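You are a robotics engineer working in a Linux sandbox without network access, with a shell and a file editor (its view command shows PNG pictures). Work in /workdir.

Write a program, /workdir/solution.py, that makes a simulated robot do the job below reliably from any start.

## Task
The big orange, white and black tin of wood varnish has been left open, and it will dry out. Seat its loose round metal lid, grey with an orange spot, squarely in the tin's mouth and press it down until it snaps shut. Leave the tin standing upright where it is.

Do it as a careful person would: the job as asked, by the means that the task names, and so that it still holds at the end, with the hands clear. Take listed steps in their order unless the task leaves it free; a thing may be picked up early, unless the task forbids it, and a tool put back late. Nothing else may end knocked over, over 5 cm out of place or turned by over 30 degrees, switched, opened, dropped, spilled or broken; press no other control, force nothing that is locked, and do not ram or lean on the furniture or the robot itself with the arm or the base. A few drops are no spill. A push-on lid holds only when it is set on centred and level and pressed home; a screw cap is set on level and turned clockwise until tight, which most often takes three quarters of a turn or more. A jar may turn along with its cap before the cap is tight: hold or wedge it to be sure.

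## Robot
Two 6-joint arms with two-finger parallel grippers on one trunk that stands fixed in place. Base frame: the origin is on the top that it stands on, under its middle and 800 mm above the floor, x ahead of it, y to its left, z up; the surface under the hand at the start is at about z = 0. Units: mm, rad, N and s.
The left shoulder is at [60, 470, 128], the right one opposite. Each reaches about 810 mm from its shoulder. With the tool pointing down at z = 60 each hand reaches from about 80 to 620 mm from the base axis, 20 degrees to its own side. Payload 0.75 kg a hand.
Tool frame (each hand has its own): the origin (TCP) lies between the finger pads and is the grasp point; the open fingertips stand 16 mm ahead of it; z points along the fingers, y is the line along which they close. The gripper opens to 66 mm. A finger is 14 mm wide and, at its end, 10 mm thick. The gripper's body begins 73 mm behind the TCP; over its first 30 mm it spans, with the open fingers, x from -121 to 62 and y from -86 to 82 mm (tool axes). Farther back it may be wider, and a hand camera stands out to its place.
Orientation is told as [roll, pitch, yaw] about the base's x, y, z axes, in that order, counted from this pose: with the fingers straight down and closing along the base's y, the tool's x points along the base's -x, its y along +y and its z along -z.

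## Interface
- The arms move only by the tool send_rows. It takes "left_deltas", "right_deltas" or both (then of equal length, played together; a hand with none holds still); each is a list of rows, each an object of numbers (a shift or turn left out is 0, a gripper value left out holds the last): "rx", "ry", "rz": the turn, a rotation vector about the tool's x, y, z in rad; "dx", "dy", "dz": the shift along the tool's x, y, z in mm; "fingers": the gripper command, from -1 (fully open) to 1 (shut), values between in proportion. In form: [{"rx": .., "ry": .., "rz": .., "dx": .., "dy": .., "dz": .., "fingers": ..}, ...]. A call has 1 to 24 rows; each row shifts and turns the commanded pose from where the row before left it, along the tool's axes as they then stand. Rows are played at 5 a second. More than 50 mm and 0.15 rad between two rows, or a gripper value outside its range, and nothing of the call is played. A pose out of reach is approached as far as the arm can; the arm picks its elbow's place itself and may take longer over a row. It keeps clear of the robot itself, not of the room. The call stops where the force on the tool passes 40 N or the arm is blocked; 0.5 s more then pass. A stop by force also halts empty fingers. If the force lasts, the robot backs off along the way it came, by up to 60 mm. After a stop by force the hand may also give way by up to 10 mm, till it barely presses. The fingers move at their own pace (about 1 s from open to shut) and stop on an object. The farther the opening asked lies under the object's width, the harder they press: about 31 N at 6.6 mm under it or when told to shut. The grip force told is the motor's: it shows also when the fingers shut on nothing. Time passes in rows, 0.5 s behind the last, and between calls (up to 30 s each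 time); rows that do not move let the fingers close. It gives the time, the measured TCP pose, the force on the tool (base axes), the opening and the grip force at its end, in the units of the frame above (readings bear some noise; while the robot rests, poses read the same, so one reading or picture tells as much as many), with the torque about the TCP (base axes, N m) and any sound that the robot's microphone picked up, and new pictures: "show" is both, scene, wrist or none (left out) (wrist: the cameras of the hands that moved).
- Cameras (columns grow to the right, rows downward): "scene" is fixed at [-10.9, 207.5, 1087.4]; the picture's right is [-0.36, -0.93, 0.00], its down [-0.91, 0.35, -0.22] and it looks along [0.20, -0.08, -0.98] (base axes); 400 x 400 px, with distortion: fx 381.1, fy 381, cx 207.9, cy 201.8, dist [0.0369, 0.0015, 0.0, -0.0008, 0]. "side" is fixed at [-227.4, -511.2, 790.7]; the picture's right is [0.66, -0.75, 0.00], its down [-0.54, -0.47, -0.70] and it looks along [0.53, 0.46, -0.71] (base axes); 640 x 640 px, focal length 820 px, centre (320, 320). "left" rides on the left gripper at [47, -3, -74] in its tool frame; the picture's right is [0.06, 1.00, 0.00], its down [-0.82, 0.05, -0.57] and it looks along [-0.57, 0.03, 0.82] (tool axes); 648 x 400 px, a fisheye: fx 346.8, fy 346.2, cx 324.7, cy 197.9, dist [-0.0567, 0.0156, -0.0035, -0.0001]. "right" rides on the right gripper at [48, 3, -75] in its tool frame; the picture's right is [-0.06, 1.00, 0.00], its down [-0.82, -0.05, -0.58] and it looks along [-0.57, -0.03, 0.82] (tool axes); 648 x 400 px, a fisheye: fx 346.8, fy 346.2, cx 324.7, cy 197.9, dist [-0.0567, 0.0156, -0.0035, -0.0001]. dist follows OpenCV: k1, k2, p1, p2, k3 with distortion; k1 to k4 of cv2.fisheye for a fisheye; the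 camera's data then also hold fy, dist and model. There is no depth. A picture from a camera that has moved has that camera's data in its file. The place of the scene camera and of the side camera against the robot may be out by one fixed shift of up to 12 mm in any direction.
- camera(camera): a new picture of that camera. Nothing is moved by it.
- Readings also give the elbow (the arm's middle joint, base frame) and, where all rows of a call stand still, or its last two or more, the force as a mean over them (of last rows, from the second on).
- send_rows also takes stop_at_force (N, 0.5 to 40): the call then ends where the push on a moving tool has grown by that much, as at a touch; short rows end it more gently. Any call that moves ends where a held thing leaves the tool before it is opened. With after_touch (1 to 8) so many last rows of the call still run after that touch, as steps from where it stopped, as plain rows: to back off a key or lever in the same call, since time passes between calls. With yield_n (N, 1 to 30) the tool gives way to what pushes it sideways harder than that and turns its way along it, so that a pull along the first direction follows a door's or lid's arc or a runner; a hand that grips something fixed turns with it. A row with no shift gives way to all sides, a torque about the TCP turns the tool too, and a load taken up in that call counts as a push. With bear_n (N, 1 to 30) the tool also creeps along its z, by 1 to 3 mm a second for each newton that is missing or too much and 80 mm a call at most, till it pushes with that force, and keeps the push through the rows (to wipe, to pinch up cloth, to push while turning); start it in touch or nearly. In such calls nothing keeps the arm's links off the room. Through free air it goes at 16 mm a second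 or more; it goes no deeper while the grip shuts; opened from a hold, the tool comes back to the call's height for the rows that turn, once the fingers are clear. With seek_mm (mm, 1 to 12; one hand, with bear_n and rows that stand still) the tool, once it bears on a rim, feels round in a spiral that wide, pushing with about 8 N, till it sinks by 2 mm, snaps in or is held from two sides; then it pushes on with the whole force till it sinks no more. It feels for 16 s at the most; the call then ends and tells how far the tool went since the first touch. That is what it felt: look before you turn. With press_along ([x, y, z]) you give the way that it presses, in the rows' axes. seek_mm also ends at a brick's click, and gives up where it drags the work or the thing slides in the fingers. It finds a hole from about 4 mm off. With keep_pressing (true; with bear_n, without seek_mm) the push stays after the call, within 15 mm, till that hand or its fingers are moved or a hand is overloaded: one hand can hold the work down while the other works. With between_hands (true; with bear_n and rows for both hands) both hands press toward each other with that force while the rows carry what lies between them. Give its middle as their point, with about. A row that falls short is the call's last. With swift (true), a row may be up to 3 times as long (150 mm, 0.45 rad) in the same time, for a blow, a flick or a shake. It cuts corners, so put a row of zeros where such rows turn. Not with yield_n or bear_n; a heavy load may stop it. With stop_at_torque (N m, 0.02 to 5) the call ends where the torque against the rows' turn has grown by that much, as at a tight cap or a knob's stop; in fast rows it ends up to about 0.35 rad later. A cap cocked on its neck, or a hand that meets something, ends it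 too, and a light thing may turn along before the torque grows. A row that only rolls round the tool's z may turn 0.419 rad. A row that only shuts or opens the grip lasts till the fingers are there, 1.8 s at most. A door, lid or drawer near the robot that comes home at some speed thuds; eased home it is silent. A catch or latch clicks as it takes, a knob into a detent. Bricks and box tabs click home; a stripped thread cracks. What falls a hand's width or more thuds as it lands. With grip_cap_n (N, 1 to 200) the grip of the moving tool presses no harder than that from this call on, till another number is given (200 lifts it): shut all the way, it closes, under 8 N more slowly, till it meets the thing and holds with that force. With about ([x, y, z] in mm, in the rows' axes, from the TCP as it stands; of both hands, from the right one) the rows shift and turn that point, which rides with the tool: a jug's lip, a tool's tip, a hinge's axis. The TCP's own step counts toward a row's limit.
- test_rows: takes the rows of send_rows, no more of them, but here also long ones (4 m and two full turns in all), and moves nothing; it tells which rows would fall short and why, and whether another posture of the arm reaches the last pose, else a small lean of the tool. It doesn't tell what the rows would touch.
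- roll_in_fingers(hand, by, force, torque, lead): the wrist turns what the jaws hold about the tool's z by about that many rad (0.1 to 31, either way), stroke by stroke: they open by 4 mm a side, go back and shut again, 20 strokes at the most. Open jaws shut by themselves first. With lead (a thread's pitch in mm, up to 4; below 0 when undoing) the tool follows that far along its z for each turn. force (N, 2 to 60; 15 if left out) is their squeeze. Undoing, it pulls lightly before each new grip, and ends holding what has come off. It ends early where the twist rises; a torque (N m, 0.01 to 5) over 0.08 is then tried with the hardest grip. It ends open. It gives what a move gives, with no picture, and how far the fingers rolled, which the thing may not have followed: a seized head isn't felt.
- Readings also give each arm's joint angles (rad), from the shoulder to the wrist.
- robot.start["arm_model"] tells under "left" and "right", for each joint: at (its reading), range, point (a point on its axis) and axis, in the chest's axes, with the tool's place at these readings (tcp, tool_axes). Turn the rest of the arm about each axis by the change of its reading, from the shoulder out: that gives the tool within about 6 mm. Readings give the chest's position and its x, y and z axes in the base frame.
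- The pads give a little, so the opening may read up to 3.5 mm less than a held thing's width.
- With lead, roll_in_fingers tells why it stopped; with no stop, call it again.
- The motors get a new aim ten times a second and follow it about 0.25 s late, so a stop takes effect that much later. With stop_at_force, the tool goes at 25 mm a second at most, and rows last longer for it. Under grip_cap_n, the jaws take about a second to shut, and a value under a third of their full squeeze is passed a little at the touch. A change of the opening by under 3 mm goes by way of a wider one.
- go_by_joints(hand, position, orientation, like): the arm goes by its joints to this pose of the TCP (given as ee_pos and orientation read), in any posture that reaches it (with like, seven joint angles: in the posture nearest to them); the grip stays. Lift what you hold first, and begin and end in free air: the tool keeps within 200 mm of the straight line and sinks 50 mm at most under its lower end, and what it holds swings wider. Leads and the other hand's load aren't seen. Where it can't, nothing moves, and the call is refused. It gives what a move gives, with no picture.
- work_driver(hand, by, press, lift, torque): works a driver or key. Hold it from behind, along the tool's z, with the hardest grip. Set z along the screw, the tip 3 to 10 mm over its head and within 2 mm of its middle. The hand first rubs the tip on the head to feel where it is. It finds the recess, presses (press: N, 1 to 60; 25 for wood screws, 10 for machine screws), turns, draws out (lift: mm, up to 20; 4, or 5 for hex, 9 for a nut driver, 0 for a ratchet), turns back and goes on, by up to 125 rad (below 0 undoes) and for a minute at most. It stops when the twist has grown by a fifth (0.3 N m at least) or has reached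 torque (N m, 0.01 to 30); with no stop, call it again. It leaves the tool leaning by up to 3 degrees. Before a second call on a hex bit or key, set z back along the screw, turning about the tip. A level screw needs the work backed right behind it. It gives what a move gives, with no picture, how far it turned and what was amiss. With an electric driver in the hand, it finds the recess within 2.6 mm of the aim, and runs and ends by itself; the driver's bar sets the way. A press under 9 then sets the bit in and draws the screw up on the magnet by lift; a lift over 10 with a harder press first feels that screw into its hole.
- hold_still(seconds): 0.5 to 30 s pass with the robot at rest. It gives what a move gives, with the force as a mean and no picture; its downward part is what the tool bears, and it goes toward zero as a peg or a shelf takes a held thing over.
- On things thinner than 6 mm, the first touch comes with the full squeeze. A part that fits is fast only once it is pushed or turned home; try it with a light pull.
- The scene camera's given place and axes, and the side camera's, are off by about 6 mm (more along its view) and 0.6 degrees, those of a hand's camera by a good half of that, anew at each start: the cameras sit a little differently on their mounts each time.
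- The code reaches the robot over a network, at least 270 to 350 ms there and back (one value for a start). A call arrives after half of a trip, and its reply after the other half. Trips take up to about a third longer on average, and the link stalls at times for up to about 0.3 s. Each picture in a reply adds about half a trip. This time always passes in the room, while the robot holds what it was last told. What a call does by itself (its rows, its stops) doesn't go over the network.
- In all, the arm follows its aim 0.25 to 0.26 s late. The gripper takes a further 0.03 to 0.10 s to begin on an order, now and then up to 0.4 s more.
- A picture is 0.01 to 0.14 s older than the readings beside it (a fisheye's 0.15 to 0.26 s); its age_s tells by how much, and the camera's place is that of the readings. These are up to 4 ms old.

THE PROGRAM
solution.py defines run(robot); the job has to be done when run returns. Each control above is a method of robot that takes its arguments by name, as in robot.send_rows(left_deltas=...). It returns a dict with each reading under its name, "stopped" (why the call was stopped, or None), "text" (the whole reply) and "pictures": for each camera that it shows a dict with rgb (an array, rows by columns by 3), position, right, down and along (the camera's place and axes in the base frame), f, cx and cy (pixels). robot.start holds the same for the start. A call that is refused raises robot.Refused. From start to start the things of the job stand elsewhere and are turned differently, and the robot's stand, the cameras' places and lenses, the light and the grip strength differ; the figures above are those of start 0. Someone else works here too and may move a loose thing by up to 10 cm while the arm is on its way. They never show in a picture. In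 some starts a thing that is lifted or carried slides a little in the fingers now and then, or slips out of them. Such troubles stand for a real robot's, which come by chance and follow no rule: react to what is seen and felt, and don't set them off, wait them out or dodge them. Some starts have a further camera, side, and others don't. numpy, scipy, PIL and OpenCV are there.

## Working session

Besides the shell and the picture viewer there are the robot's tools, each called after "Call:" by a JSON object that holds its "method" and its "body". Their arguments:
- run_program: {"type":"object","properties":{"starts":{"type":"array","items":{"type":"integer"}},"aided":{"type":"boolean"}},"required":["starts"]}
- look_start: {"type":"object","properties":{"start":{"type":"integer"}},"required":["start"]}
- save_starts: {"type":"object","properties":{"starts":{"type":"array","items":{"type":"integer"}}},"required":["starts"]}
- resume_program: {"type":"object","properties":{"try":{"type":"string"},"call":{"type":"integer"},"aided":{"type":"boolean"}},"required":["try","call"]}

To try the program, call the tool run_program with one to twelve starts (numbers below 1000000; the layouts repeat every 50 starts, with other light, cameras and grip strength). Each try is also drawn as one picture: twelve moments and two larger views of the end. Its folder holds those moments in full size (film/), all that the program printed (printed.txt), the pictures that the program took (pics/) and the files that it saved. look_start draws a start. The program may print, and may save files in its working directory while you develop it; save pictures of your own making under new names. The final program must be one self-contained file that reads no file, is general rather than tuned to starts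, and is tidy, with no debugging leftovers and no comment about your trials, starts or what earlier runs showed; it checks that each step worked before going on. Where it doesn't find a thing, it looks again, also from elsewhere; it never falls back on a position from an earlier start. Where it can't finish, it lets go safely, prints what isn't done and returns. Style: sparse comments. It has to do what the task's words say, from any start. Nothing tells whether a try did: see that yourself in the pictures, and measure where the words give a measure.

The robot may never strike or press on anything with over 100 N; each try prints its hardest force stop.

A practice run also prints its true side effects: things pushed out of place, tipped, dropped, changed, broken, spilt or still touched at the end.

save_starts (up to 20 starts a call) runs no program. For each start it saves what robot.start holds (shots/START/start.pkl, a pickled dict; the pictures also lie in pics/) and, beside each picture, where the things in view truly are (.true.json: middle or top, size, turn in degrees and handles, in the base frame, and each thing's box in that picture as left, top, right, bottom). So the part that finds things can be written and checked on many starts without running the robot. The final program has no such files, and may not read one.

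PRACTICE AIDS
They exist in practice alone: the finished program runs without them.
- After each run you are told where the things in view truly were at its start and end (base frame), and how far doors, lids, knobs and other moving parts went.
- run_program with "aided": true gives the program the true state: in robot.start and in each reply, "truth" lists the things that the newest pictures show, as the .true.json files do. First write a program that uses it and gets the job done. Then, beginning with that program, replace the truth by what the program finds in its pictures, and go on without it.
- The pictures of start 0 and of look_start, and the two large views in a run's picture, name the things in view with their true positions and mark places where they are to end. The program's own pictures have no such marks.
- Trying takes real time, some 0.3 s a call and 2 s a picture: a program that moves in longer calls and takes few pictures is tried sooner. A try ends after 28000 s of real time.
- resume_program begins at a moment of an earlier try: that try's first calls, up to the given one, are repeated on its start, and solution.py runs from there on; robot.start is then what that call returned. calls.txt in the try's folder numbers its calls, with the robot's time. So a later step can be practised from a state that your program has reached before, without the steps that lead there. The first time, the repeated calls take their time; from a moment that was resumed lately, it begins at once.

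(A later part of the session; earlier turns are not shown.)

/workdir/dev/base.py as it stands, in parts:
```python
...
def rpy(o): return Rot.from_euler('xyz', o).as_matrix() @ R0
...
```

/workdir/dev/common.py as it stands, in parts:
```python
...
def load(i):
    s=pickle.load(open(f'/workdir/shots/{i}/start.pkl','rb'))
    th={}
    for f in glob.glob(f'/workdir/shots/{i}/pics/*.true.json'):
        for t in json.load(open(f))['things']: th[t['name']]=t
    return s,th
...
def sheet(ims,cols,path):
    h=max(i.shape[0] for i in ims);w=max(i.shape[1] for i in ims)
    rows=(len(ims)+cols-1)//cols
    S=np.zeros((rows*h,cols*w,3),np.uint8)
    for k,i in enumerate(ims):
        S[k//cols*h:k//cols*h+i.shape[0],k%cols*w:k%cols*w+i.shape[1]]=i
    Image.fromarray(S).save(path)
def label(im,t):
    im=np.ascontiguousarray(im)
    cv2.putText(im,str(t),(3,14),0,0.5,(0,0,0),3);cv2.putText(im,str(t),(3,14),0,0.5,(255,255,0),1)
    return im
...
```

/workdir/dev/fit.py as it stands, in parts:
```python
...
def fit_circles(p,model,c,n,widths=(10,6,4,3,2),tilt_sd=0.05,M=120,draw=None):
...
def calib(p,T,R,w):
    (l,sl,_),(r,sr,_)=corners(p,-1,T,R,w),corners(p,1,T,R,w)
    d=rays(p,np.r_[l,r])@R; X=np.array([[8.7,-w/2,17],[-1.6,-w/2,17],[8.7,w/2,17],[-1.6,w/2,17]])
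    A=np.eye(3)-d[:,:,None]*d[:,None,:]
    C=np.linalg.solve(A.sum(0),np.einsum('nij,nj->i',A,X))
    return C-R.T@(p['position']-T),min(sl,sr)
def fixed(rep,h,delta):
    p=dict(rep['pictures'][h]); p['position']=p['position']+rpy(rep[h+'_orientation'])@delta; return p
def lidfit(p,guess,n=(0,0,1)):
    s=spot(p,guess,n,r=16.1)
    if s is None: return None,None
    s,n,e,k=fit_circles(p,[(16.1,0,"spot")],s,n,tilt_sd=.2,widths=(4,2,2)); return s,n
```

Call:
{"method": "run_program", "body": {"starts": [3], "aided": true}}

```text
start 3: the program ran to its end; ended at 41 s after 23 calls; force stops 0; side effects: none; picture: runs/010_start3/film.png
truly, at the start (base frame, mm): wood varnish tin middle [96.0, -159.0, 59.0], turned -33.0 degrees; plywood offcut middle [410.0, 495.0, 5.0], turned -145.0 degrees; model table middle [310.0, 325.0, 51.0], turned 172.0 degrees; plywood offcut middle [385.0, 550.0, 5.0], turned 160.0 degrees; paint mixing cup middle [260.0, 435.0, 23.0], turned 180.0 degrees; beeswax block middle [275.0, 540.0, 11.0], turned -85.0 degrees; battery charger middle [520.0, 550.0, 14.0], turned -90.0 degrees; model stool middle [480.0, 290.0, 38.0], turned -168.0 degrees; sanding block middle [425.0, 660.0, 15.0], turned -176.0 degrees; sponge middle [275.0, 655.0, 16.0]; battery charger plug middle [628.0, 665.0, 78.0], turned -90.0 degrees; charging lead middle [603.0, 310.0, 2.0]; blue art brush middle [430.0, 205.0, 5.0], turned -3.0 degrees; rinsing glass middle [265.0, 205.0, 46.0], turned 180.0 degrees; small wooden chair middle [627.0, -531.0, 165.0], turned 174.0 degrees; red art brush middle [425.0, 165.0, 5.0], turned 3.0 degrees
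truly, at the end (base frame, mm): wood varnish tin middle [86.0, -158.0, 59.0], turned -30.0 degrees; lid middle [190.0, -155.0, 2.0], turned 172.0 degrees; plywood offcut middle [410.0, 495.0, 5.0], turned -145.0 degrees; model table middle [310.0, 325.0, 51.0], turned 172.0 degrees; plywood offcut middle [385.0, 550.0, 5.0], turned 160.0 degrees; paint mixing cup middle [260.0, 435.0, 23.0], turned 180.0 degrees; beeswax block middle [275.0, 540.0, 11.0], turned -85.0 degrees; battery charger middle [520.0, 550.0, 14.0], turned -90.0 degrees; model stool middle [480.0, 290.0, 38.0], turned -168.0 degrees; lid of the green paint middle [270.0, 95.0, 45.0], turned 180.0 degrees; pot of green paint middle [270.0, 95.0, 24.0], turned 180.0 degrees; sanding block middle [425.0, 660.0, 15.0], turned -176.0 degrees; sponge middle [275.0, 655.0, 16.0]; lid of the blue paint middle [350.0, 95.0, 45.0], turned 180.0 degrees; pot of blue paint middle [350.0, 95.0, 24.0], turned 180.0 degrees; battery charger plug middle [628.0, 665.0, 78.0], turned -90.0 degrees
truly, parts that move: teach arm fore link turns from 0 (shut) to 100 (open) degrees: 0 at the start, 0 to 0 on the way, 0 at the end; teach arm hand turns from 0 (shut) to 110 (open) degrees: 0 at the start, 0 to 0 on the way, 0 at the end
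 yaw 178.0 tin [96.0, -159.0, 59.0] 0 A [-38.8   2.5  -2.4] F [-15.7   5.3] lean 6.6 
[24.3]  right p=[ 230.6 -153.    22.5] err=[10.5 -2.2 -1.8] F=[12.   8.  -1.2] open=45.9 gf=3.3  
arc 2 lid [200.0, -155.0, 2.0] tilt 0 yaw 178.0 tin [96.0, -159.0, 59.0] 0 A [-36.2   2.7  -2.3] F [-12.3  -1.2] lean 6.7 
[25.7]  right p=[ 227.3 -153.9   22.9] err=[ 7.8 -3.1 -5. ] F=[ 9.1  5.9 -3.9] open=45.2 gf=1.8  
arc 4 lid [197.0, -155.0, 2.0] tilt 0 yaw 177.0 tin [92.0, -159.0, 59.0] 0 A [-32.7   3.5  -2. ] F [-9.3 -3.9] lean 7.1 
[27.2]  right p=[ 225.8 -155.4   24.8] err=[ 6.9 -4.5 -6.8] F=[10.4  9.3 -7. ] open=45.2 gf=1.5  
arc 6 lid [195.0, -155.0, 3.0] tilt 1 yaw 175.0 tin [91.0, -159.0, 59.0] 0 A [-31.1   5.1  -0.2] F [-10.7  -7. ] lean 7.4 
[28.6]  right p=[ 224.2 -156.3   26.4] err=[ 6.1 -5.4 -8.8] F=[ 8.   5.5 -7. ] open=45.2 gf=2.0  
arc 8 lid [194.0, -155.0, 4.0] tilt 2 yaw 174.0 tin [90.0, -159.0, 59.0] 0 A [-29.4   6.    1.4] F [-8.2 -7. ] lean 7.5 
[30.0]  right p=[ 222.3 -156.9   30.7] err=[ 5.1 -6.  -8.1] F=[ 6.6  3.1 -7.3] open=45.2 gf=2.0  
arc 10 lid [192.0, -155.0, 6.0] tilt 4 yaw 173.0 tin [88.0, -159.0, 59.0] 0 A [-27.4   6.6   5.6] F [-6.7 -7.3] lean 7.7 
[31.6]  right p=[ 220.  -157.2   34.8] err=[ 4.5 -6.2 -9.4] F=[ 4.7 -1.5 -9. ] open=45.2 gf=1.8  
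arc 13 lid [190.0, -155.0, 8.0] tilt 7 yaw 172.0 tin [87.0, -158.0, 59.0] 0 A [-25.    6.9   9.7] F [-4.6 -9. ] lean 7.8 
[33.2]  right p=[ 215.2 -156.3   40.1] err=[ 1.6 -5.3 -9.4] F=[ 2.3  1.9 -8.3] open=45.1 gf=0.1  
arc 16 lid [190.0, -155.0, 2.0] tilt 0 yaw 172.0 tin [86.0, -158.0, 59.0] 0 A [-20.2   5.8  14.9] F [-2.4 -8.3] lean 8.1 
[35.0]  right p=[ 212.1 -156.9   47.1] err=[ 1.4 -5.8 -9.4] F=[ 2.2  1.6 -8.3] open=45.1 gf=0.0  
arc 20 lid [190.0, -155.0, 2.0] tilt 0 yaw 172.0 tin [86.0, -158.0, 59.0] 0 A [-17.1   6.3  21.9] F [-2.3 -8.3] lean 8.1 
[37.0]  right p=[ 206.8 -156.8   55.5] err=[ 0.5 -5.5 -9.5] F=[ 0.8 -0.2 -8.6] open=45.1 gf=0.1  
arc 25 lid [190.0, -155.0, 2.0] tilt 0 yaw 172.0 tin [86.0, -158.0, 59.0] 0 A [-11.7   6.1  30.3] F [-0.8 -8.6] lean 8.2 
[39.1]  right p=[ 201.9 -157.    63.9] err=[ 0.7 -5.5 -9.2] F=[ 1.7  0.9 -8.6] open=45.1 gf=0.1  
arc 30 lid [190.0, -155.0, 2.0] tilt 0 yaw 172.0 tin [86.0, -158.0, 59.0] 0 A [-6.8  6.1 38.7] F [-1.7 -8.6] lean 8.2 
[41.1]  right p=[ 196.7 -156.4   71.8] err=[ 1.3 -4.7 -9. ] F=[ 3.   3.9 -7.1] open=45.1 gf=0.0  
arc 35 lid [190.0, -155.0, 2.0] tilt 0 yaw 172.0 tin [86.0, -158.0, 59.0] 0 A [-1.7  5.3 46.6] F [-3.1 -7.1] lean 8.0
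```

```bash
cd /workdir/dev; grep -v "^\[" ../runs/010_start3/printed.txt | head -8 | cut -c1-170; cat > t6.py <<'E'
import sys
from common import *
exec(open('base.py').read()); exec(open('fit.py').read())
np.set_printoptions(precision=1)
run,st=sys.argv[1],int(sys.argv[2]); h='right'
s0,_=load(st)
delta,q=calib(s0['pictures'][h],np.array(s0[h+'_ee_pos']),rpy(s0[h+'_orientation']),66)
log=pickle.load(open(f'../runs/{run}/log.pkl','rb')); s=None; ims=[]
for tag,rep in log[1:]:
    if 'right' not in rep.get('pictures',{}): continue
    p=fixed(rep,h,delta); t=[t for t in rep['truth'] if t['name']=='lid'][0]; c=np.array(t['centre'])+[0,0,1]
    T=np.array(rep[h+'_ee_pos']); R=rpy(rep[h+'_orientation']); w=rep[h+'_opening']
    if s is None: s,n=lidfit(p,c); off=s-c
    s,n,e,k=fit_circles(p,[(16.1,0,'spot')],c+off,n,tilt_sd=.3,widths=(15,8,4,2,2))
    o=[]
    for x in(8.7,-1.6):
        v=T+R@[x,-w/2,17]-s; o+=[v@n,np.linalg.norm(v-n*(v@n))]
    print(rep['time_s'],t['tilt'],k,'%.2f'%e,'A h,r',np.array(o),'n in tool',np.degrees(np.arcsin(R.T@n))[:2],rep[h+'_finger_force'])
    ims.append(label(p['rgb'][:260,150:540].copy(),rep['time_s']))
sheet(ims[6:15],3,'v.png')
E
python3 t6.py 010_start3 3 2>&1 | grep -v -i Warn
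```

```text
touch lid [216.0, -155.0, 2.0] tilt 0 yaw 179.0 tin [96.0, -159.0, 59.0] 0 A [-61.5   1.4  -2.2] F [1.6 1.1] lean 7.2 
push 17 lid [216.0, -155.0, 2.0] tilt 0 yaw 179.0 tin [96.0, -159.0, 59.0] 0 A [-54.9   2.1  -2.3] F [-15.6   5.5] lean 6.7 
push 25 lid [210.0, -155.0, 2.0] tilt 0 yaw 179.0 tin [96.0, -159.0, 59.0] 0 A [-46.7   2.6  -2.4] F [-15.7   5.3] lean 6.7 
push 28 lid [207.0, -155.0, 2.0] tilt 0 yaw 178.0 tin [96.0, -159.0, 59.0] 0 A [-43.3   2.6  -2.2] F [-15.7   5.9] lean 6.6 
push 31 lid [204.0, -155.0, 2.0] tilt 0 yaw 178.0 tin [96.0, -159.0, 59.0] 0 A [-40.9   2.5  -2.3] F [-15.8   4.8] lean 6.6 
push 34 lid [202.0, -155.0, 2.0] tilt 0 yaw 178.0 tin [96.0, -159.0, 59.0] 0 A [-38.8   2.5  -2.4] F [-15.7   5.3] lean 6.6 
arc 2 lid [200.0, -155.0, 2.0] tilt 0 yaw 178.0 tin [96.0, -159.0, 59.0] 0 A [-36.2   2.7  -2.3] F [-12.3  -1.2] lean 6.7 
arc 4 lid [197.0, -155.0, 2.0] tilt 0 yaw 177.0 tin [92.0, -159.0, 59.0] 0 A [-32.7   3.5  -2. ] F [-9.3 -3.9] lean 7.1 
8.1 0 [110] 0.08 A h,r [39.8 66.9 39.6 66.7] n in tool [0.8 3.6] 0.0
14.6 0 [76] 0.05 A h,r [-2.8 59.6 -3.1 59.5] n in tool [1.7 9.2] 0.1
16.8 0 [89] 0.01 A h,r [-1.  54.7 -1.1 54.5] n in tool [0.9 7.5] 2.9
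18.5 0 [93] 0.05 A h,r [-0.6 51.5 -0.9 51.2] n in tool [1.5 7.4] 2.9
19.9 0 [91] 0.05 A h,r [-0.5 52.  -0.7 51.7] n in tool [0.9 7.1] 2.8
21.4 0 [92] 0.05 A h,r [-0.8 51.7 -1.  51.4] n in tool [1.2 7.4] 2.6
22.8 0 [92] 0.03 A h,r [-0.6 51.4 -0.8 51.1] n in tool [0.7 7.3] 3.4
24.3 0 [92] 0.03 A h,r [-0.5 51.7 -0.6 51.3] n in tool [1.  7.5] 3.3
25.7 0 [91] 0.03 A h,r [-0.4 51.2 -0.8 50.6] n in tool [1.8 7.7] 1.8
27.2 1 [91] 0.04 A h,r [-0.8 51.4 -1.  50.5] n in tool [1.4 8.9] 1.5
28.6 2 [90] 0.03 A h,r [-0.3 51.6 -0.6 50.4] n in tool [1.7 9.8] 2.0
30.0 4 [92] 0.06 A h,r [ 0.3 51.8  0.2 50.5] n in tool [ 0.6 11.6] 2.0
31.6 7 [93] 0.05 A h,r [-0.2 51.6 -0.4 50.1] n in tool [ 0.7 14.7] 1.8
33.2 0 [100] 0.03 A h,r [15.5 47.2 15.2 45.8] n in tool [2.  6.5] 0.1
35.0 0 [114] 0.03 A h,r [21.9 43.1 21.6 41.6] n in tool [2.  8.6] 0.0
37.0 0 [120] 0.04 A h,r [30.7 38.2 30.3 36.6] n in tool [2.7 8.9] 0.1
39.1 0 [120] 0.05 A h,r [39.  33.6 38.5 31.9] n in tool [2.5 9.3] 0.1
41.1 0 [120] 0.04 A h,r [47.  28.6 46.5 27. ] n in tool [2.8 9.2] 0.0
```

View /workdir/dev/v.png

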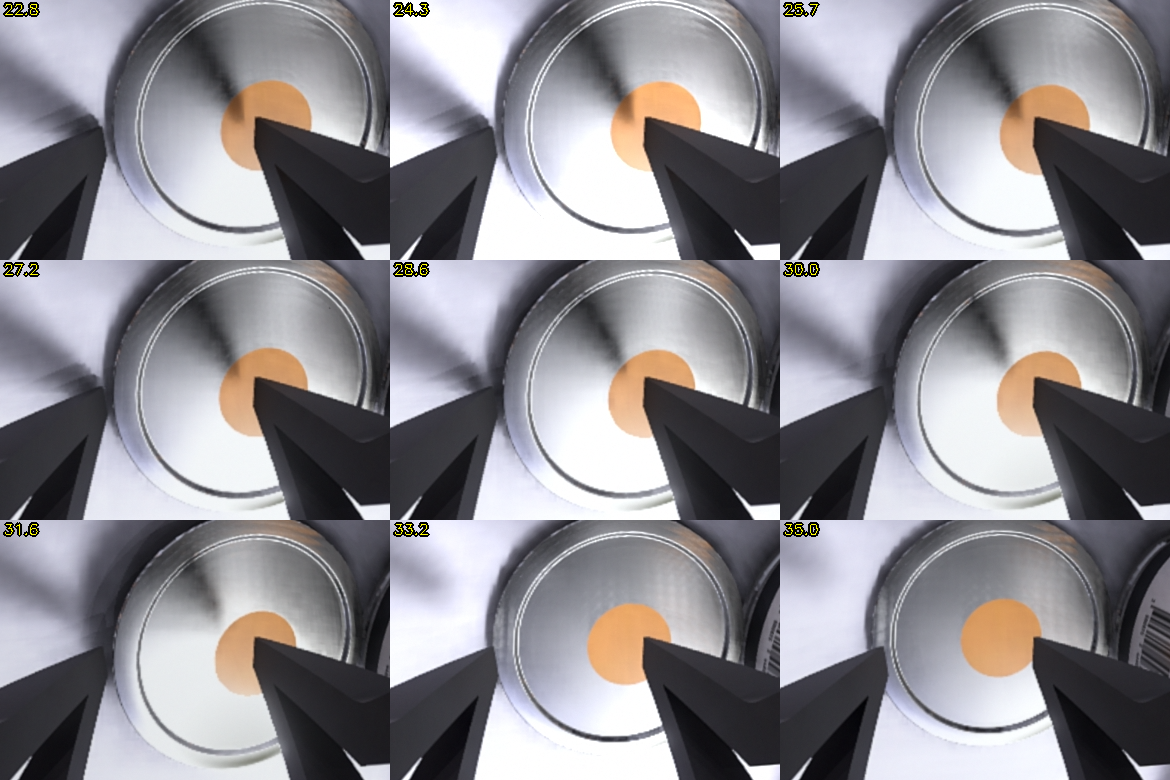

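```bash
cd /workdir; ls; ls dev runs; cat dev/base.py; cat dev/fit.py; cat dev/mk.sh
```

```text
dev
pics
runs
shots
solution.py
start0
dev:
base.py
common.py
e1.py
e2.py
e3.py
e4.py
e5.py
e6.py
e7.py
fit.py
mk.sh
s1.py
scene0.png
scene1.png
sh.py
side0.png
side1.png
survey.py
t1.py
t2.py
t3.py
t4.py
t5.py
t6.py
v.png

runs:
004_start0
005_start10
005_start43
005_start48
005_start6
006_start6
007_start6
008_start7
009_start3
010_start3
import numpy as np, cv2, pickle
from scipy.spatial.transform import Rotation as Rot
np.set_printoptions(precision=1, suppress=True, linewidth=200)
R0 = np.diag([-1., 1., -1.])
def rpy(o): return Rot.from_euler('xyz', o).as_matrix() @ R0
def to_rpy(R): return Rot.from_matrix(R @ R0).as_euler('xyz')
def rv(v): return Rot.from_rotvec(v).as_matrix()
def logR(R): return Rot.from_matrix(R).as_rotvec()
def unit(v): v=np.array(v,float); return v/np.linalg.norm(v)
def frame(z, x):
    z=unit(z); x=np.array(x,float); x=unit(x-z*(x@z)); return np.column_stack([x,np.cross(z,x),z])
class Bot:
    def __init__(s, robot):
        s.r=robot; s.last=dict(robot.start); s.cmd={h:s.pose(h) for h in ('left','right')}; s.log=[]
    def pose(s,h): return np.array(s.last[h+'_ee_pos'],float), rpy(s.last[h+'_orientation'])
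    def take(s,rep,tag=''):
        s.last.update(rep); s.log.append((tag,rep)); return rep
    def rows(s,h,p,R,step=40,turn=0.13,n=None,f=None):
        p0,Ra=s.cmd[h]; p=np.array(p,float); w=logR(Ra.T@R)
        n=n or max(1,int(np.ceil(max(np.linalg.norm(p-p0)/step,np.linalg.norm(w)/turn))))
        out=[];Rk=Ra
        for k in range(n):
            d=Rk.T@(p-p0)/n
            out.append(dict(dx=d[0],dy=d[1],dz=d[2],rx=w[0]/n,ry=w[1]/n,rz=w[2]/n))
            if f is not None: out[-1]['fingers']=f
            Rk=Rk@rv(w/n)
        s.cmd[h]=(p,R)
        return [{k:float(v) for k,v in o.items()} for o in out]
    def move(s,h,p,R=None,step=40,turn=0.13,n=None,f=None,still=0,tag='',**kw):
        if R is None: R=s.cmd[h][1]
        p0=s.cmd[h][0]
        rows=s.rows(h,p,R,step,turn,n,f)+[{'dx':0.}]*still
        while rows:
            k=dict(kw)
            if len(rows)>24: k.pop('show',None)
            rep=s.take(s.r.send_rows(**{h+'_deltas':rows[:24]},**k),tag); rows=rows[24:]
            if rep["stopped"]:
                if "now the measured" in rep["stopped"]+rep["text"]: s.cmd[h]=s.pose(h)
                else:
                    a=unit(np.array(p,float)-p0); s.cmd[h]=(p0+a*((s.pose(h)[0]-p0)@a),R)
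                break
        s.say(h,tag,rep)
        return rep
    def say(s,h,tag,rep):
        if getattr(s,'quiet',0): return
        p,R=s.pose(h)
        print(f"[{rep['time_s']:.1f}] {tag} {h} p={p} err={p-s.cmd[h][0]} F={np.array(s.last[h+'_ft_force'])} open={s.last[h+'_opening']} gf={s.last[h+'_finger_force']} {(rep['stopped'] or '')[:90]} {rep.get('heard','')}")
    def thing(s,name):
        for tag,rep in s.log[::-1]+[('',s.r.start)]:
            for t in (rep.get('truth') or []):
                if t['name']==name: return t
    def dump(s): pickle.dump(s.log,open('log.pkl','wb'))
def rays(p,uv):
    uv=np.atleast_2d(np.array(uv,float)); K=np.array([[p['f'],0,p['cx']],[0,p.get('fy',p['f']),p['cy']],[0,0,1.]])
    if p.get('model')=='fisheye': xy=cv2.fisheye.undistortPoints(uv[:,None],K,np.array(p['dist'],float))[:,0]
    else: xy=cv2.undistortPoints(uv[:,None],K,np.array(p.get('dist',[0]*5),float))[:,0]
    d=xy[:,:1]*p['right']+xy[:,1:]*p['down']+np.array(p['along'])
    return d/np.linalg.norm(d,axis=1,keepdims=True)
def spot(p,guess,n=(0,0,1),r=16.5):
    "lid top centre in the read frame, from the orange spot"
    n=np.array(n,float); hsv=cv2.cvtColor(cv2.GaussianBlur(p['rgb'],(3,3),0),cv2.COLOR_RGB2HSV)
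    m=((hsv[...,0]>5)&(hsv[...,0]<25)&(hsv[...,1]>85)&(hsv[...,2]>40)).astype(np.uint8)
    best=None; C=np.array(p['position'])
    F=frame(n,[1,0.1,0.2])
    for c in cv2.findContours(m,cv2.RETR_EXTERNAL,cv2.CHAIN_APPROX_NONE)[0]:
        if len(c)<40: continue
        d=rays(p,c[:,0]); P=C+d*(((np.array(guess)-C)@n)/(d@n))[:,None]; q=P@F[:,:2]
        s=np.linalg.lstsq(np.c_[2*q,np.ones(len(q))],(q**2).sum(1),rcond=None)[0]; rr=np.sqrt(s[2]+s[0]**2+s[1]**2)
        e=np.std(np.linalg.norm(q-s[:2],axis=1)); cen=F[:,:2]@s[:2]+n*(np.array(guess)@n)
        if 12<rr<21 and e<1.2 and np.linalg.norm(cen-guess)<45 and (best is None or e<best[0]): best=(e,C+(cen-C)*r/(rr+0.15))
    return None if best is None else best[1]
def L(b):
    t=b.thing('lid'); u=b.thing('wood varnish tin'); return f"lid {t['centre']} tilt {t['tilt']} yaw {t['yaw']} tin {u['centre']} {u['tilt']}"

def servo(b,h,p,R=None,tol=0.8,n=4,gain=0.8,tag='',**kw):
    p=np.array(p,float)
    for k in range(n):
        e=p-b.pose(h)[0]
        if np.linalg.norm(e)<tol: break
        b.quiet=True; b.move(h,b.cmd[h][0]+e*gain,R,**kw); b.quiet=False
    b.say(h,tag,b.last)
def park(b):
    p,R=b.pose('left')
    if p[1]<400:
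        b.move('left',[p[0],p[1],300]); b.move('left',[330,470,300],rpy([0,0,0]))
from scipy.optimize import least_squares
def project(p,P):
    P=np.atleast_2d(np.array(P,float))-np.array(p['position'])
    x,y,z=P@np.array(p['right']),P@np.array(p['down']),P@np.array(p['along'])
    d=p.get('dist')
    if p.get('model')=='fisheye':
        r=np.hypot(x,y)+1e-9;t=np.arctan2(r,z)
        td=t*(1+d[0]*t**2+d[1]*t**4+d[2]*t**6+d[3]*t**8)
        u,v=x/r*td,y/r*td
    else:
        u,v=x/z,y/z
        if d is not None:
            r2=u*u+v*v;k=1+d[0]*r2+d[1]*r2**2+d[4]*r2**3
            u,v=u*k+2*d[2]*u*v+d[3]*(r2+2*u*u),v*k+d[2]*(r2+2*v*v)+2*d[3]*u*v
    return np.stack([p['f']*u+p['cx'],p.get('fy',p['f'])*v+p['cy']],1)
def samp(im,uv):
    uv=uv.astype(np.float32)
    return cv2.remap(im,uv[...,0],uv[...,1],cv2.INTER_LINEAR,borderMode=cv2.BORDER_REPLICATE)
def fit_circles(p,model,c,n,widths=(10,6,4,3,2),tilt_sd=0.05,M=120,draw=None):
    rgb=cv2.GaussianBlur(p['rgb'].astype(np.float32),(0,0),0.7)
    lum=np.log(rgb.mean(2)+15); org=(rgb[...,0]-rgb[...,2])/300
    dark=cv2.dilate((rgb.mean(2)<38).astype(np.float32),np.ones((7,7)))
    F=frame(n,[1,.1,.2]); a=np.linspace(0,2*np.pi,M,endpoint=False)
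    x=np.r_[c,0,0]
    def pts(x,r,h,da=0):
        G=F@rv([x[3],x[4],0]); return project(p,x[:3]+np.stack([r*np.cos(a+da),r*np.sin(a+da),h+0*a],1)@G.T)
    H,W=lum.shape
    for w in widths:
        obs=[]
        for r,h,kind in model:
            uv=pts(x,r,h); t=pts(x,r,h,.01)-uv; t/=np.linalg.norm(t,axis=1,keepdims=True); nn=np.c_[t[:,1],-t[:,0]]
            nn*=np.sign(((pts(x,r+1,h)-uv)*nn).sum(1))[:,None]
            s=np.arange(-w-1,w+1.01,.25); Q=uv[:,None]+nn[:,None]*s[None,:,None]
            v=samp(org if kind=='spot' else lum,Q); g=v[:,:-8]-v[:,8:]
            if kind!='spot': g=np.abs(g)
            sc=g*np.exp(-.5*(s[4:-4]/w)**2); k=sc.argmax(1); o=s[4:-4][k]; gm=g[np.arange(M),k]
            q=uv+nn*o[:,None]
            ok=(gm>(0.03 if kind=='spot' else 0.06))&(q[:,0]>3)&(q[:,0]<W-4)&(q[:,1]>3)&(q[:,1]<H-4)&(samp(dark,q[None])[0]<.5)
            obs.append((q,nn,ok,2. if kind=='spot' else 1.))
        def res(x):
            return np.concatenate([(((pts(x,r,h)-q)*nn).sum(1)*wt)[ok] for (r,h,_),(q,nn,ok,wt) in zip(model,obs)]+[x[3:]/tilt_sd])
        x=least_squares(res,x,loss='cauchy',f_scale=max(.7,w/4),x_scale=[1,1,1,.01,.01]).x
    if draw is not None:
        for (r,h,_),(q,nn,ok,wt) in zip(model,obs):
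            for u in pts(x,r,h)[ok]: draw[int(round(np.clip(u[1],0,H-1))),int(round(np.clip(u[0],0,W-1)))]=(0,255,0)
    e=res(x)[:-2]
    return x[:3],(F@rv([x[3],x[4],0]))[:,2],np.median(np.abs(e)),[int(o[2].sum()) for o in obs]
def corners(p,sgn,T,R,w):
    g=cv2.GaussianBlur(np.log(p['rgb'].astype(np.float32).mean(2)+10),(0,0),0.7)
    A,B=project(p,T+np.array([[8.5,sgn*w/2,16],[-1.5,sgn*w/2,16]])@R.T)
    O,I=project(p,T+np.array([[8.5,sgn*(w/2+3.2),13],[-2.5,sgn*w/2,4]])@R.T)
    segs=[(O+(O-A)*.3,A),(A,B),(B,I)]
    t=np.linspace(.2,.9,12)[:,None]
    P=[];N=[]
    for a,b in segs:
        d=unit(b-a); n=np.array([d[1],-d[0]])*(-sgn); P.append(a+(b-a)*t); N.append(n)
    best=(-9,)
    dx,dy=np.meshgrid(np.arange(-22,23.),np.arange(-25,26.)); D=np.c_[dx.ravel(),dy.ravel()]
    sc=0
    for q,n in zip(P,N):
        Q=D[:,None]+q[None]
        sc=sc+np.clip(samp(g,Q+n*2)-samp(g,Q-n*2),-1,.6).mean(1)
    d=D[sc.argmax()]
    lines=[]
    for q,n in zip(P,N):
        s=np.arange(-4,4.01,.25); v=samp(g,(q+d)[:,None]+n*s[None,:,None]); v=np.exp(v); gr=np.clip(v[:,4:]-v[:,:-4],0,None)**3
        o=(gr*s[2:-2]).sum(1)/(gr.sum(1)+1e-9); e=q+d+n*o[:,None]
        vx,vy,x0,y0=cv2.fitLine(e.astype(np.float32),cv2.DIST_HUBER,0,.01,.01).ravel()
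        lines.append(np.cross([x0,y0,1],[x0+vx,y0+vy,1]))
    X=[np.cross(lines[0],lines[1]),np.cross(lines[1],lines[2])]
    return np.array([x[:2]/x[2] for x in X]),sc.max(),lines

def calib(p,T,R,w):
    (l,sl,_),(r,sr,_)=corners(p,-1,T,R,w),corners(p,1,T,R,w)
    d=rays(p,np.r_[l,r])@R; X=np.array([[8.7,-w/2,17],[-1.6,-w/2,17],[8.7,w/2,17],[-1.6,w/2,17]])
    A=np.eye(3)-d[:,:,None]*d[:,None,:]
    C=np.linalg.solve(A.sum(0),np.einsum('nij,nj->i',A,X))
    return C-R.T@(p['position']-T),min(sl,sr)
def fixed(rep,h,delta):
    p=dict(rep['pictures'][h]); p['position']=p['position']+rpy(rep[h+'_orientation'])@delta; return p
def lidfit(p,guess,n=(0,0,1)):
    s=spot(p,guess,n,r=16.1)
    if s is None: return None,None
    s,n,e,k=fit_circles(p,[(16.1,0,"spot")],s,n,tilt_sd=.2,widths=(4,2,2)); return s,n
#!/bin/bash
cd /workdir/dev; cat "$@" > /workdir/solution.py
```

```bash
cd /workdir; cat dev/common.py; cat dev/e3.py; cat dev/e7.py; cat dev/t6.py; cat dev/sh.py
```

```text
import pickle,json,glob,os,numpy as np,cv2
from PIL import Image
def load(i):
    s=pickle.load(open(f'/workdir/shots/{i}/start.pkl','rb'))
    th={}
    for f in glob.glob(f'/workdir/shots/{i}/pics/*.true.json'):
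        for t in json.load(open(f))['things']: th[t['name']]=t
    return s,th
def proj(p,P):
    P=np.atleast_2d(np.array(P,float))-np.array(p['position'])
    x,y,z=P@np.array(p['right']),P@np.array(p['down']),P@np.array(p['along'])
    m=p.get('model');d=p.get('dist')
    if m=='fisheye':
        r=np.hypot(x,y)+1e-9;t=np.arctan2(r,z)
        td=t*(1+d[0]*t**2+d[1]*t**4+d[2]*t**6+d[3]*t**8)
        u,v=x/r*td,y/r*td
    else:
        u,v=x/z,y/z
        if d is not None:
            r2=u*u+v*v;k=1+d[0]*r2+d[1]*r2**2+d[4]*r2**3
            u,v=u*k+2*d[2]*u*v+d[3]*(r2+2*u*u),v*k+d[2]*(r2+2*v*v)+2*d[3]*u*v
    return np.stack([p['f']*u+p['cx'],p.get('fy',p['f'])*v+p['cy']],1)
def sheet(ims,cols,path):
    h=max(i.shape[0] for i in ims);w=max(i.shape[1] for i in ims)
    rows=(len(ims)+cols-1)//cols
    S=np.zeros((rows*h,cols*w,3),np.uint8)
    for k,i in enumerate(ims):
        S[k//cols*h:k//cols*h+i.shape[0],k%cols*w:k%cols*w+i.shape[1]]=i
    Image.fromarray(S).save(path)
def label(im,t):
    im=np.ascontiguousarray(im)
    cv2.putText(im,str(t),(3,14),0,0.5,(0,0,0),3);cv2.putText(im,str(t),(3,14),0,0.5,(255,255,0),1)
    return im
def crop(p,P,mm,size):
    uv=proj(p,P)[0];d=np.linalg.norm(np.array(P)-p['position']);r=mm*p['f']/d
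    s=size/(2*r)
    M=np.array([[s,0,size/2-uv[0]*s],[0,s,size/2-uv[1]*s]])
    return cv2.warpAffine(p['rgb'],M,(size,size),flags=cv2.INTER_CUBIC)
def ortho(p,c,half,res,n=None):
    g=np.arange(-half,half,res)+res/2
    X,Y=np.meshgrid(g,g)
    P=np.array(c,float)+np.stack([X.ravel(),-Y.ravel(),0*X.ravel()],1)
    uv=proj(p,P).astype(np.float32).reshape(len(g),len(g),2)
    return cv2.remap(p['rgb'],uv[...,0],uv[...,1],cv2.INTER_CUBIC)
def run(robot):
    b=Bot(robot); h='right'
    tin=np.array(b.thing('wood varnish tin')['centre']); c=np.array(b.thing('lid')['centre'])+[0,0,2]
    u=tin-c; u[2]=0; D=np.linalg.norm(u); u/=D
    R=frame([0,0,-1],-u if u[0]>0 else u)
    b.move(h,[*c[:2],220],R)
    rep=b.move(h,np.array([*c[:2],160])+R[:,0]*10,R,show='wrist',still=2)
    s=spot(rep['pictures'][h],c); print('spot',s,s-c)
    off=s-c; tin=tin+off; c=s
    z=c[2]+16-12
    a=c-u*65
    b.move(h,[*a[:2],160]); b.move(h,[*a[:2],z],still=2,show='wrist'); print(L(b))
    for k in [25,10,10,10,5,4,3,3,3,3]:
        a=a+u*k
        b.move(h,[*a[:2],z],step=5,still=1,show='wrist',tag=f'push {(tin-a)@u:.0f}'); print(L(b))
    a=a-u*15
    b.move(h,[*a[:2],z]); b.move(h,[*a[:2],170]);b.move(h,[*tin[:2],170],show='wrist');  print(L(b))
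    b.move(h,[*tin[:2],150],f=1,n=6)
    for F in (5,10,20,30):
        rep=b.move(h,b.cmd[h][0]-[0,0,20],step=3,stop_at_force=F,tag=f'press {F}',show='wrist'); print(L(b))
    print(rep['text'])
    b.move(h,[*tin[:2],180],show='both'); print(L(b))
    b.dump()
def run(robot):
    b=Bot(robot); h='right'; b.quiet=True; park(b); Z=np.array([0,0,1.])
    s0=robot.start
    delta,q=calib(s0['pictures'][h],*b.pose(h),66); print(delta,q)
    tin=np.array(b.thing('wood varnish tin')['centre'])
    b.move(h,[tin[0]+100,tin[1]-50,260],rpy([0,0,0]),show='wrist')
    c=np.array(b.thing('lid')['centre'])+[0,0,1]
    u=tin-c; u[2]=0; D=np.linalg.norm(u); u/=D; v=np.cross(Z,u)
    w=45; tip=np.array([3.5,-w/2,17])
    def RR(al,N=Z):
        uu=unit(u-N*(u@N)); al=np.radians(al); z=uu*np.sin(al)-N*np.cos(al); n=uu*np.cos(al)+N*np.sin(al)
        return frame(z,np.cross(n,z))
    R=RR(7); a=c-u*64
    b.move(h,a+Z*130-R@tip,R,f=1-2*w/66)
    rep=b.move(h,a+Z*35-R@tip,R,still=2,show='wrist')
    s,N=lidfit(fixed(rep,h,delta),c); print(s-c,np.degrees(N[:2]))
    dR=b.cmd[h][1]@b.pose(h)[1].T
    R=RR(7,N); a=s-u*62
    servo(b,h,a+Z*14-R@tip,dR@R,n=2)
    b.move(h,b.cmd[h][0]-Z*36,step=2,stop_at_force=5)
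    def rep_(tag):
        T,Rm=b.pose(h); A=T+Rm@tip
        print(tag,L(b),'A',np.array([(A-s)@u,(A-s)@v,A[2]-s[2]]),'F',np.array([np.array(b.last[h+'_ft_force'])@u,b.last[h+'_ft_force'][2]]),'lean %.1f'%np.degrees(np.arcsin(Rm[:,1]@N)),b.last['stopped'] or '')
    b.move(h,b.cmd[h][0]-Z*2,show='wrist'); rep_('touch')
    p0=b.cmd[h][0]; gap=D-105+10
    for k in [gap-8,gap,gap+3,gap+6,gap+9]:
        b.move(h,p0+u*k,step=3,show='wrist'); rep_(f'push {k:.0f}')
    p0=b.cmd[h][0]
    for t in np.radians([2,4,6,8,10,13,16,20,25,30,35]):
        b.move(h,p0+u*(105*(1-np.cos(t))+t*10)+Z*105*np.sin(t),step=2,show='wrist'); rep_(f'arc {np.degrees(t):.0f}')
    b.dump()
import sys
from common import *
exec(open('base.py').read()); exec(open('fit.py').read())
np.set_printoptions(precision=1)
run,st=sys.argv[1],int(sys.argv[2]); h='right'
s0,_=load(st)
delta,q=calib(s0['pictures'][h],np.array(s0[h+'_ee_pos']),rpy(s0[h+'_orientation']),66)
log=pickle.load(open(f'../runs/{run}/log.pkl','rb')); s=None; ims=[]
for tag,rep in log[1:]:
    if 'right' not in rep.get('pictures',{}): continue
    p=fixed(rep,h,delta); t=[t for t in rep['truth'] if t['name']=='lid'][0]; c=np.array(t['centre'])+[0,0,1]
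    T=np.array(rep[h+'_ee_pos']); R=rpy(rep[h+'_orientation']); w=rep[h+'_opening']
    if s is None: s,n=lidfit(p,c); off=s-c
    s,n,e,k=fit_circles(p,[(16.1,0,'spot')],c+off,n,tilt_sd=.3,widths=(15,8,4,2,2))
    o=[]
    for x in(8.7,-1.6):
        v=T+R@[x,-w/2,17]-s; o+=[v@n,np.linalg.norm(v-n*(v@n))]
    print(rep['time_s'],t['tilt'],k,'%.2f'%e,'A h,r',np.array(o),'n in tool',np.degrees(np.arcsin(R.T@n))[:2],rep[h+'_finger_force'])
    ims.append(label(p['rgb'][:260,150:540].copy(),rep['time_s']))
sheet(ims[6:15],3,'v.png')
import sys
from common import *
# usage: sh.py out cols scale files...
out,cols,sc=sys.argv[1],int(sys.argv[2]),float(sys.argv[3])
ims=[]
for f in sys.argv[4:]:
    im=np.array(Image.open(f).convert('RGB'))
    if sc!=1: im=cv2.resize(im,None,fx=sc,fy=sc,interpolation=cv2.INTER_CUBIC if sc>1 else cv2.INTER_AREA)
    ims.append(label(im,'/'.join(f.split('/')[-3::2])[:-4]))
sheet(ims,cols,out)
```

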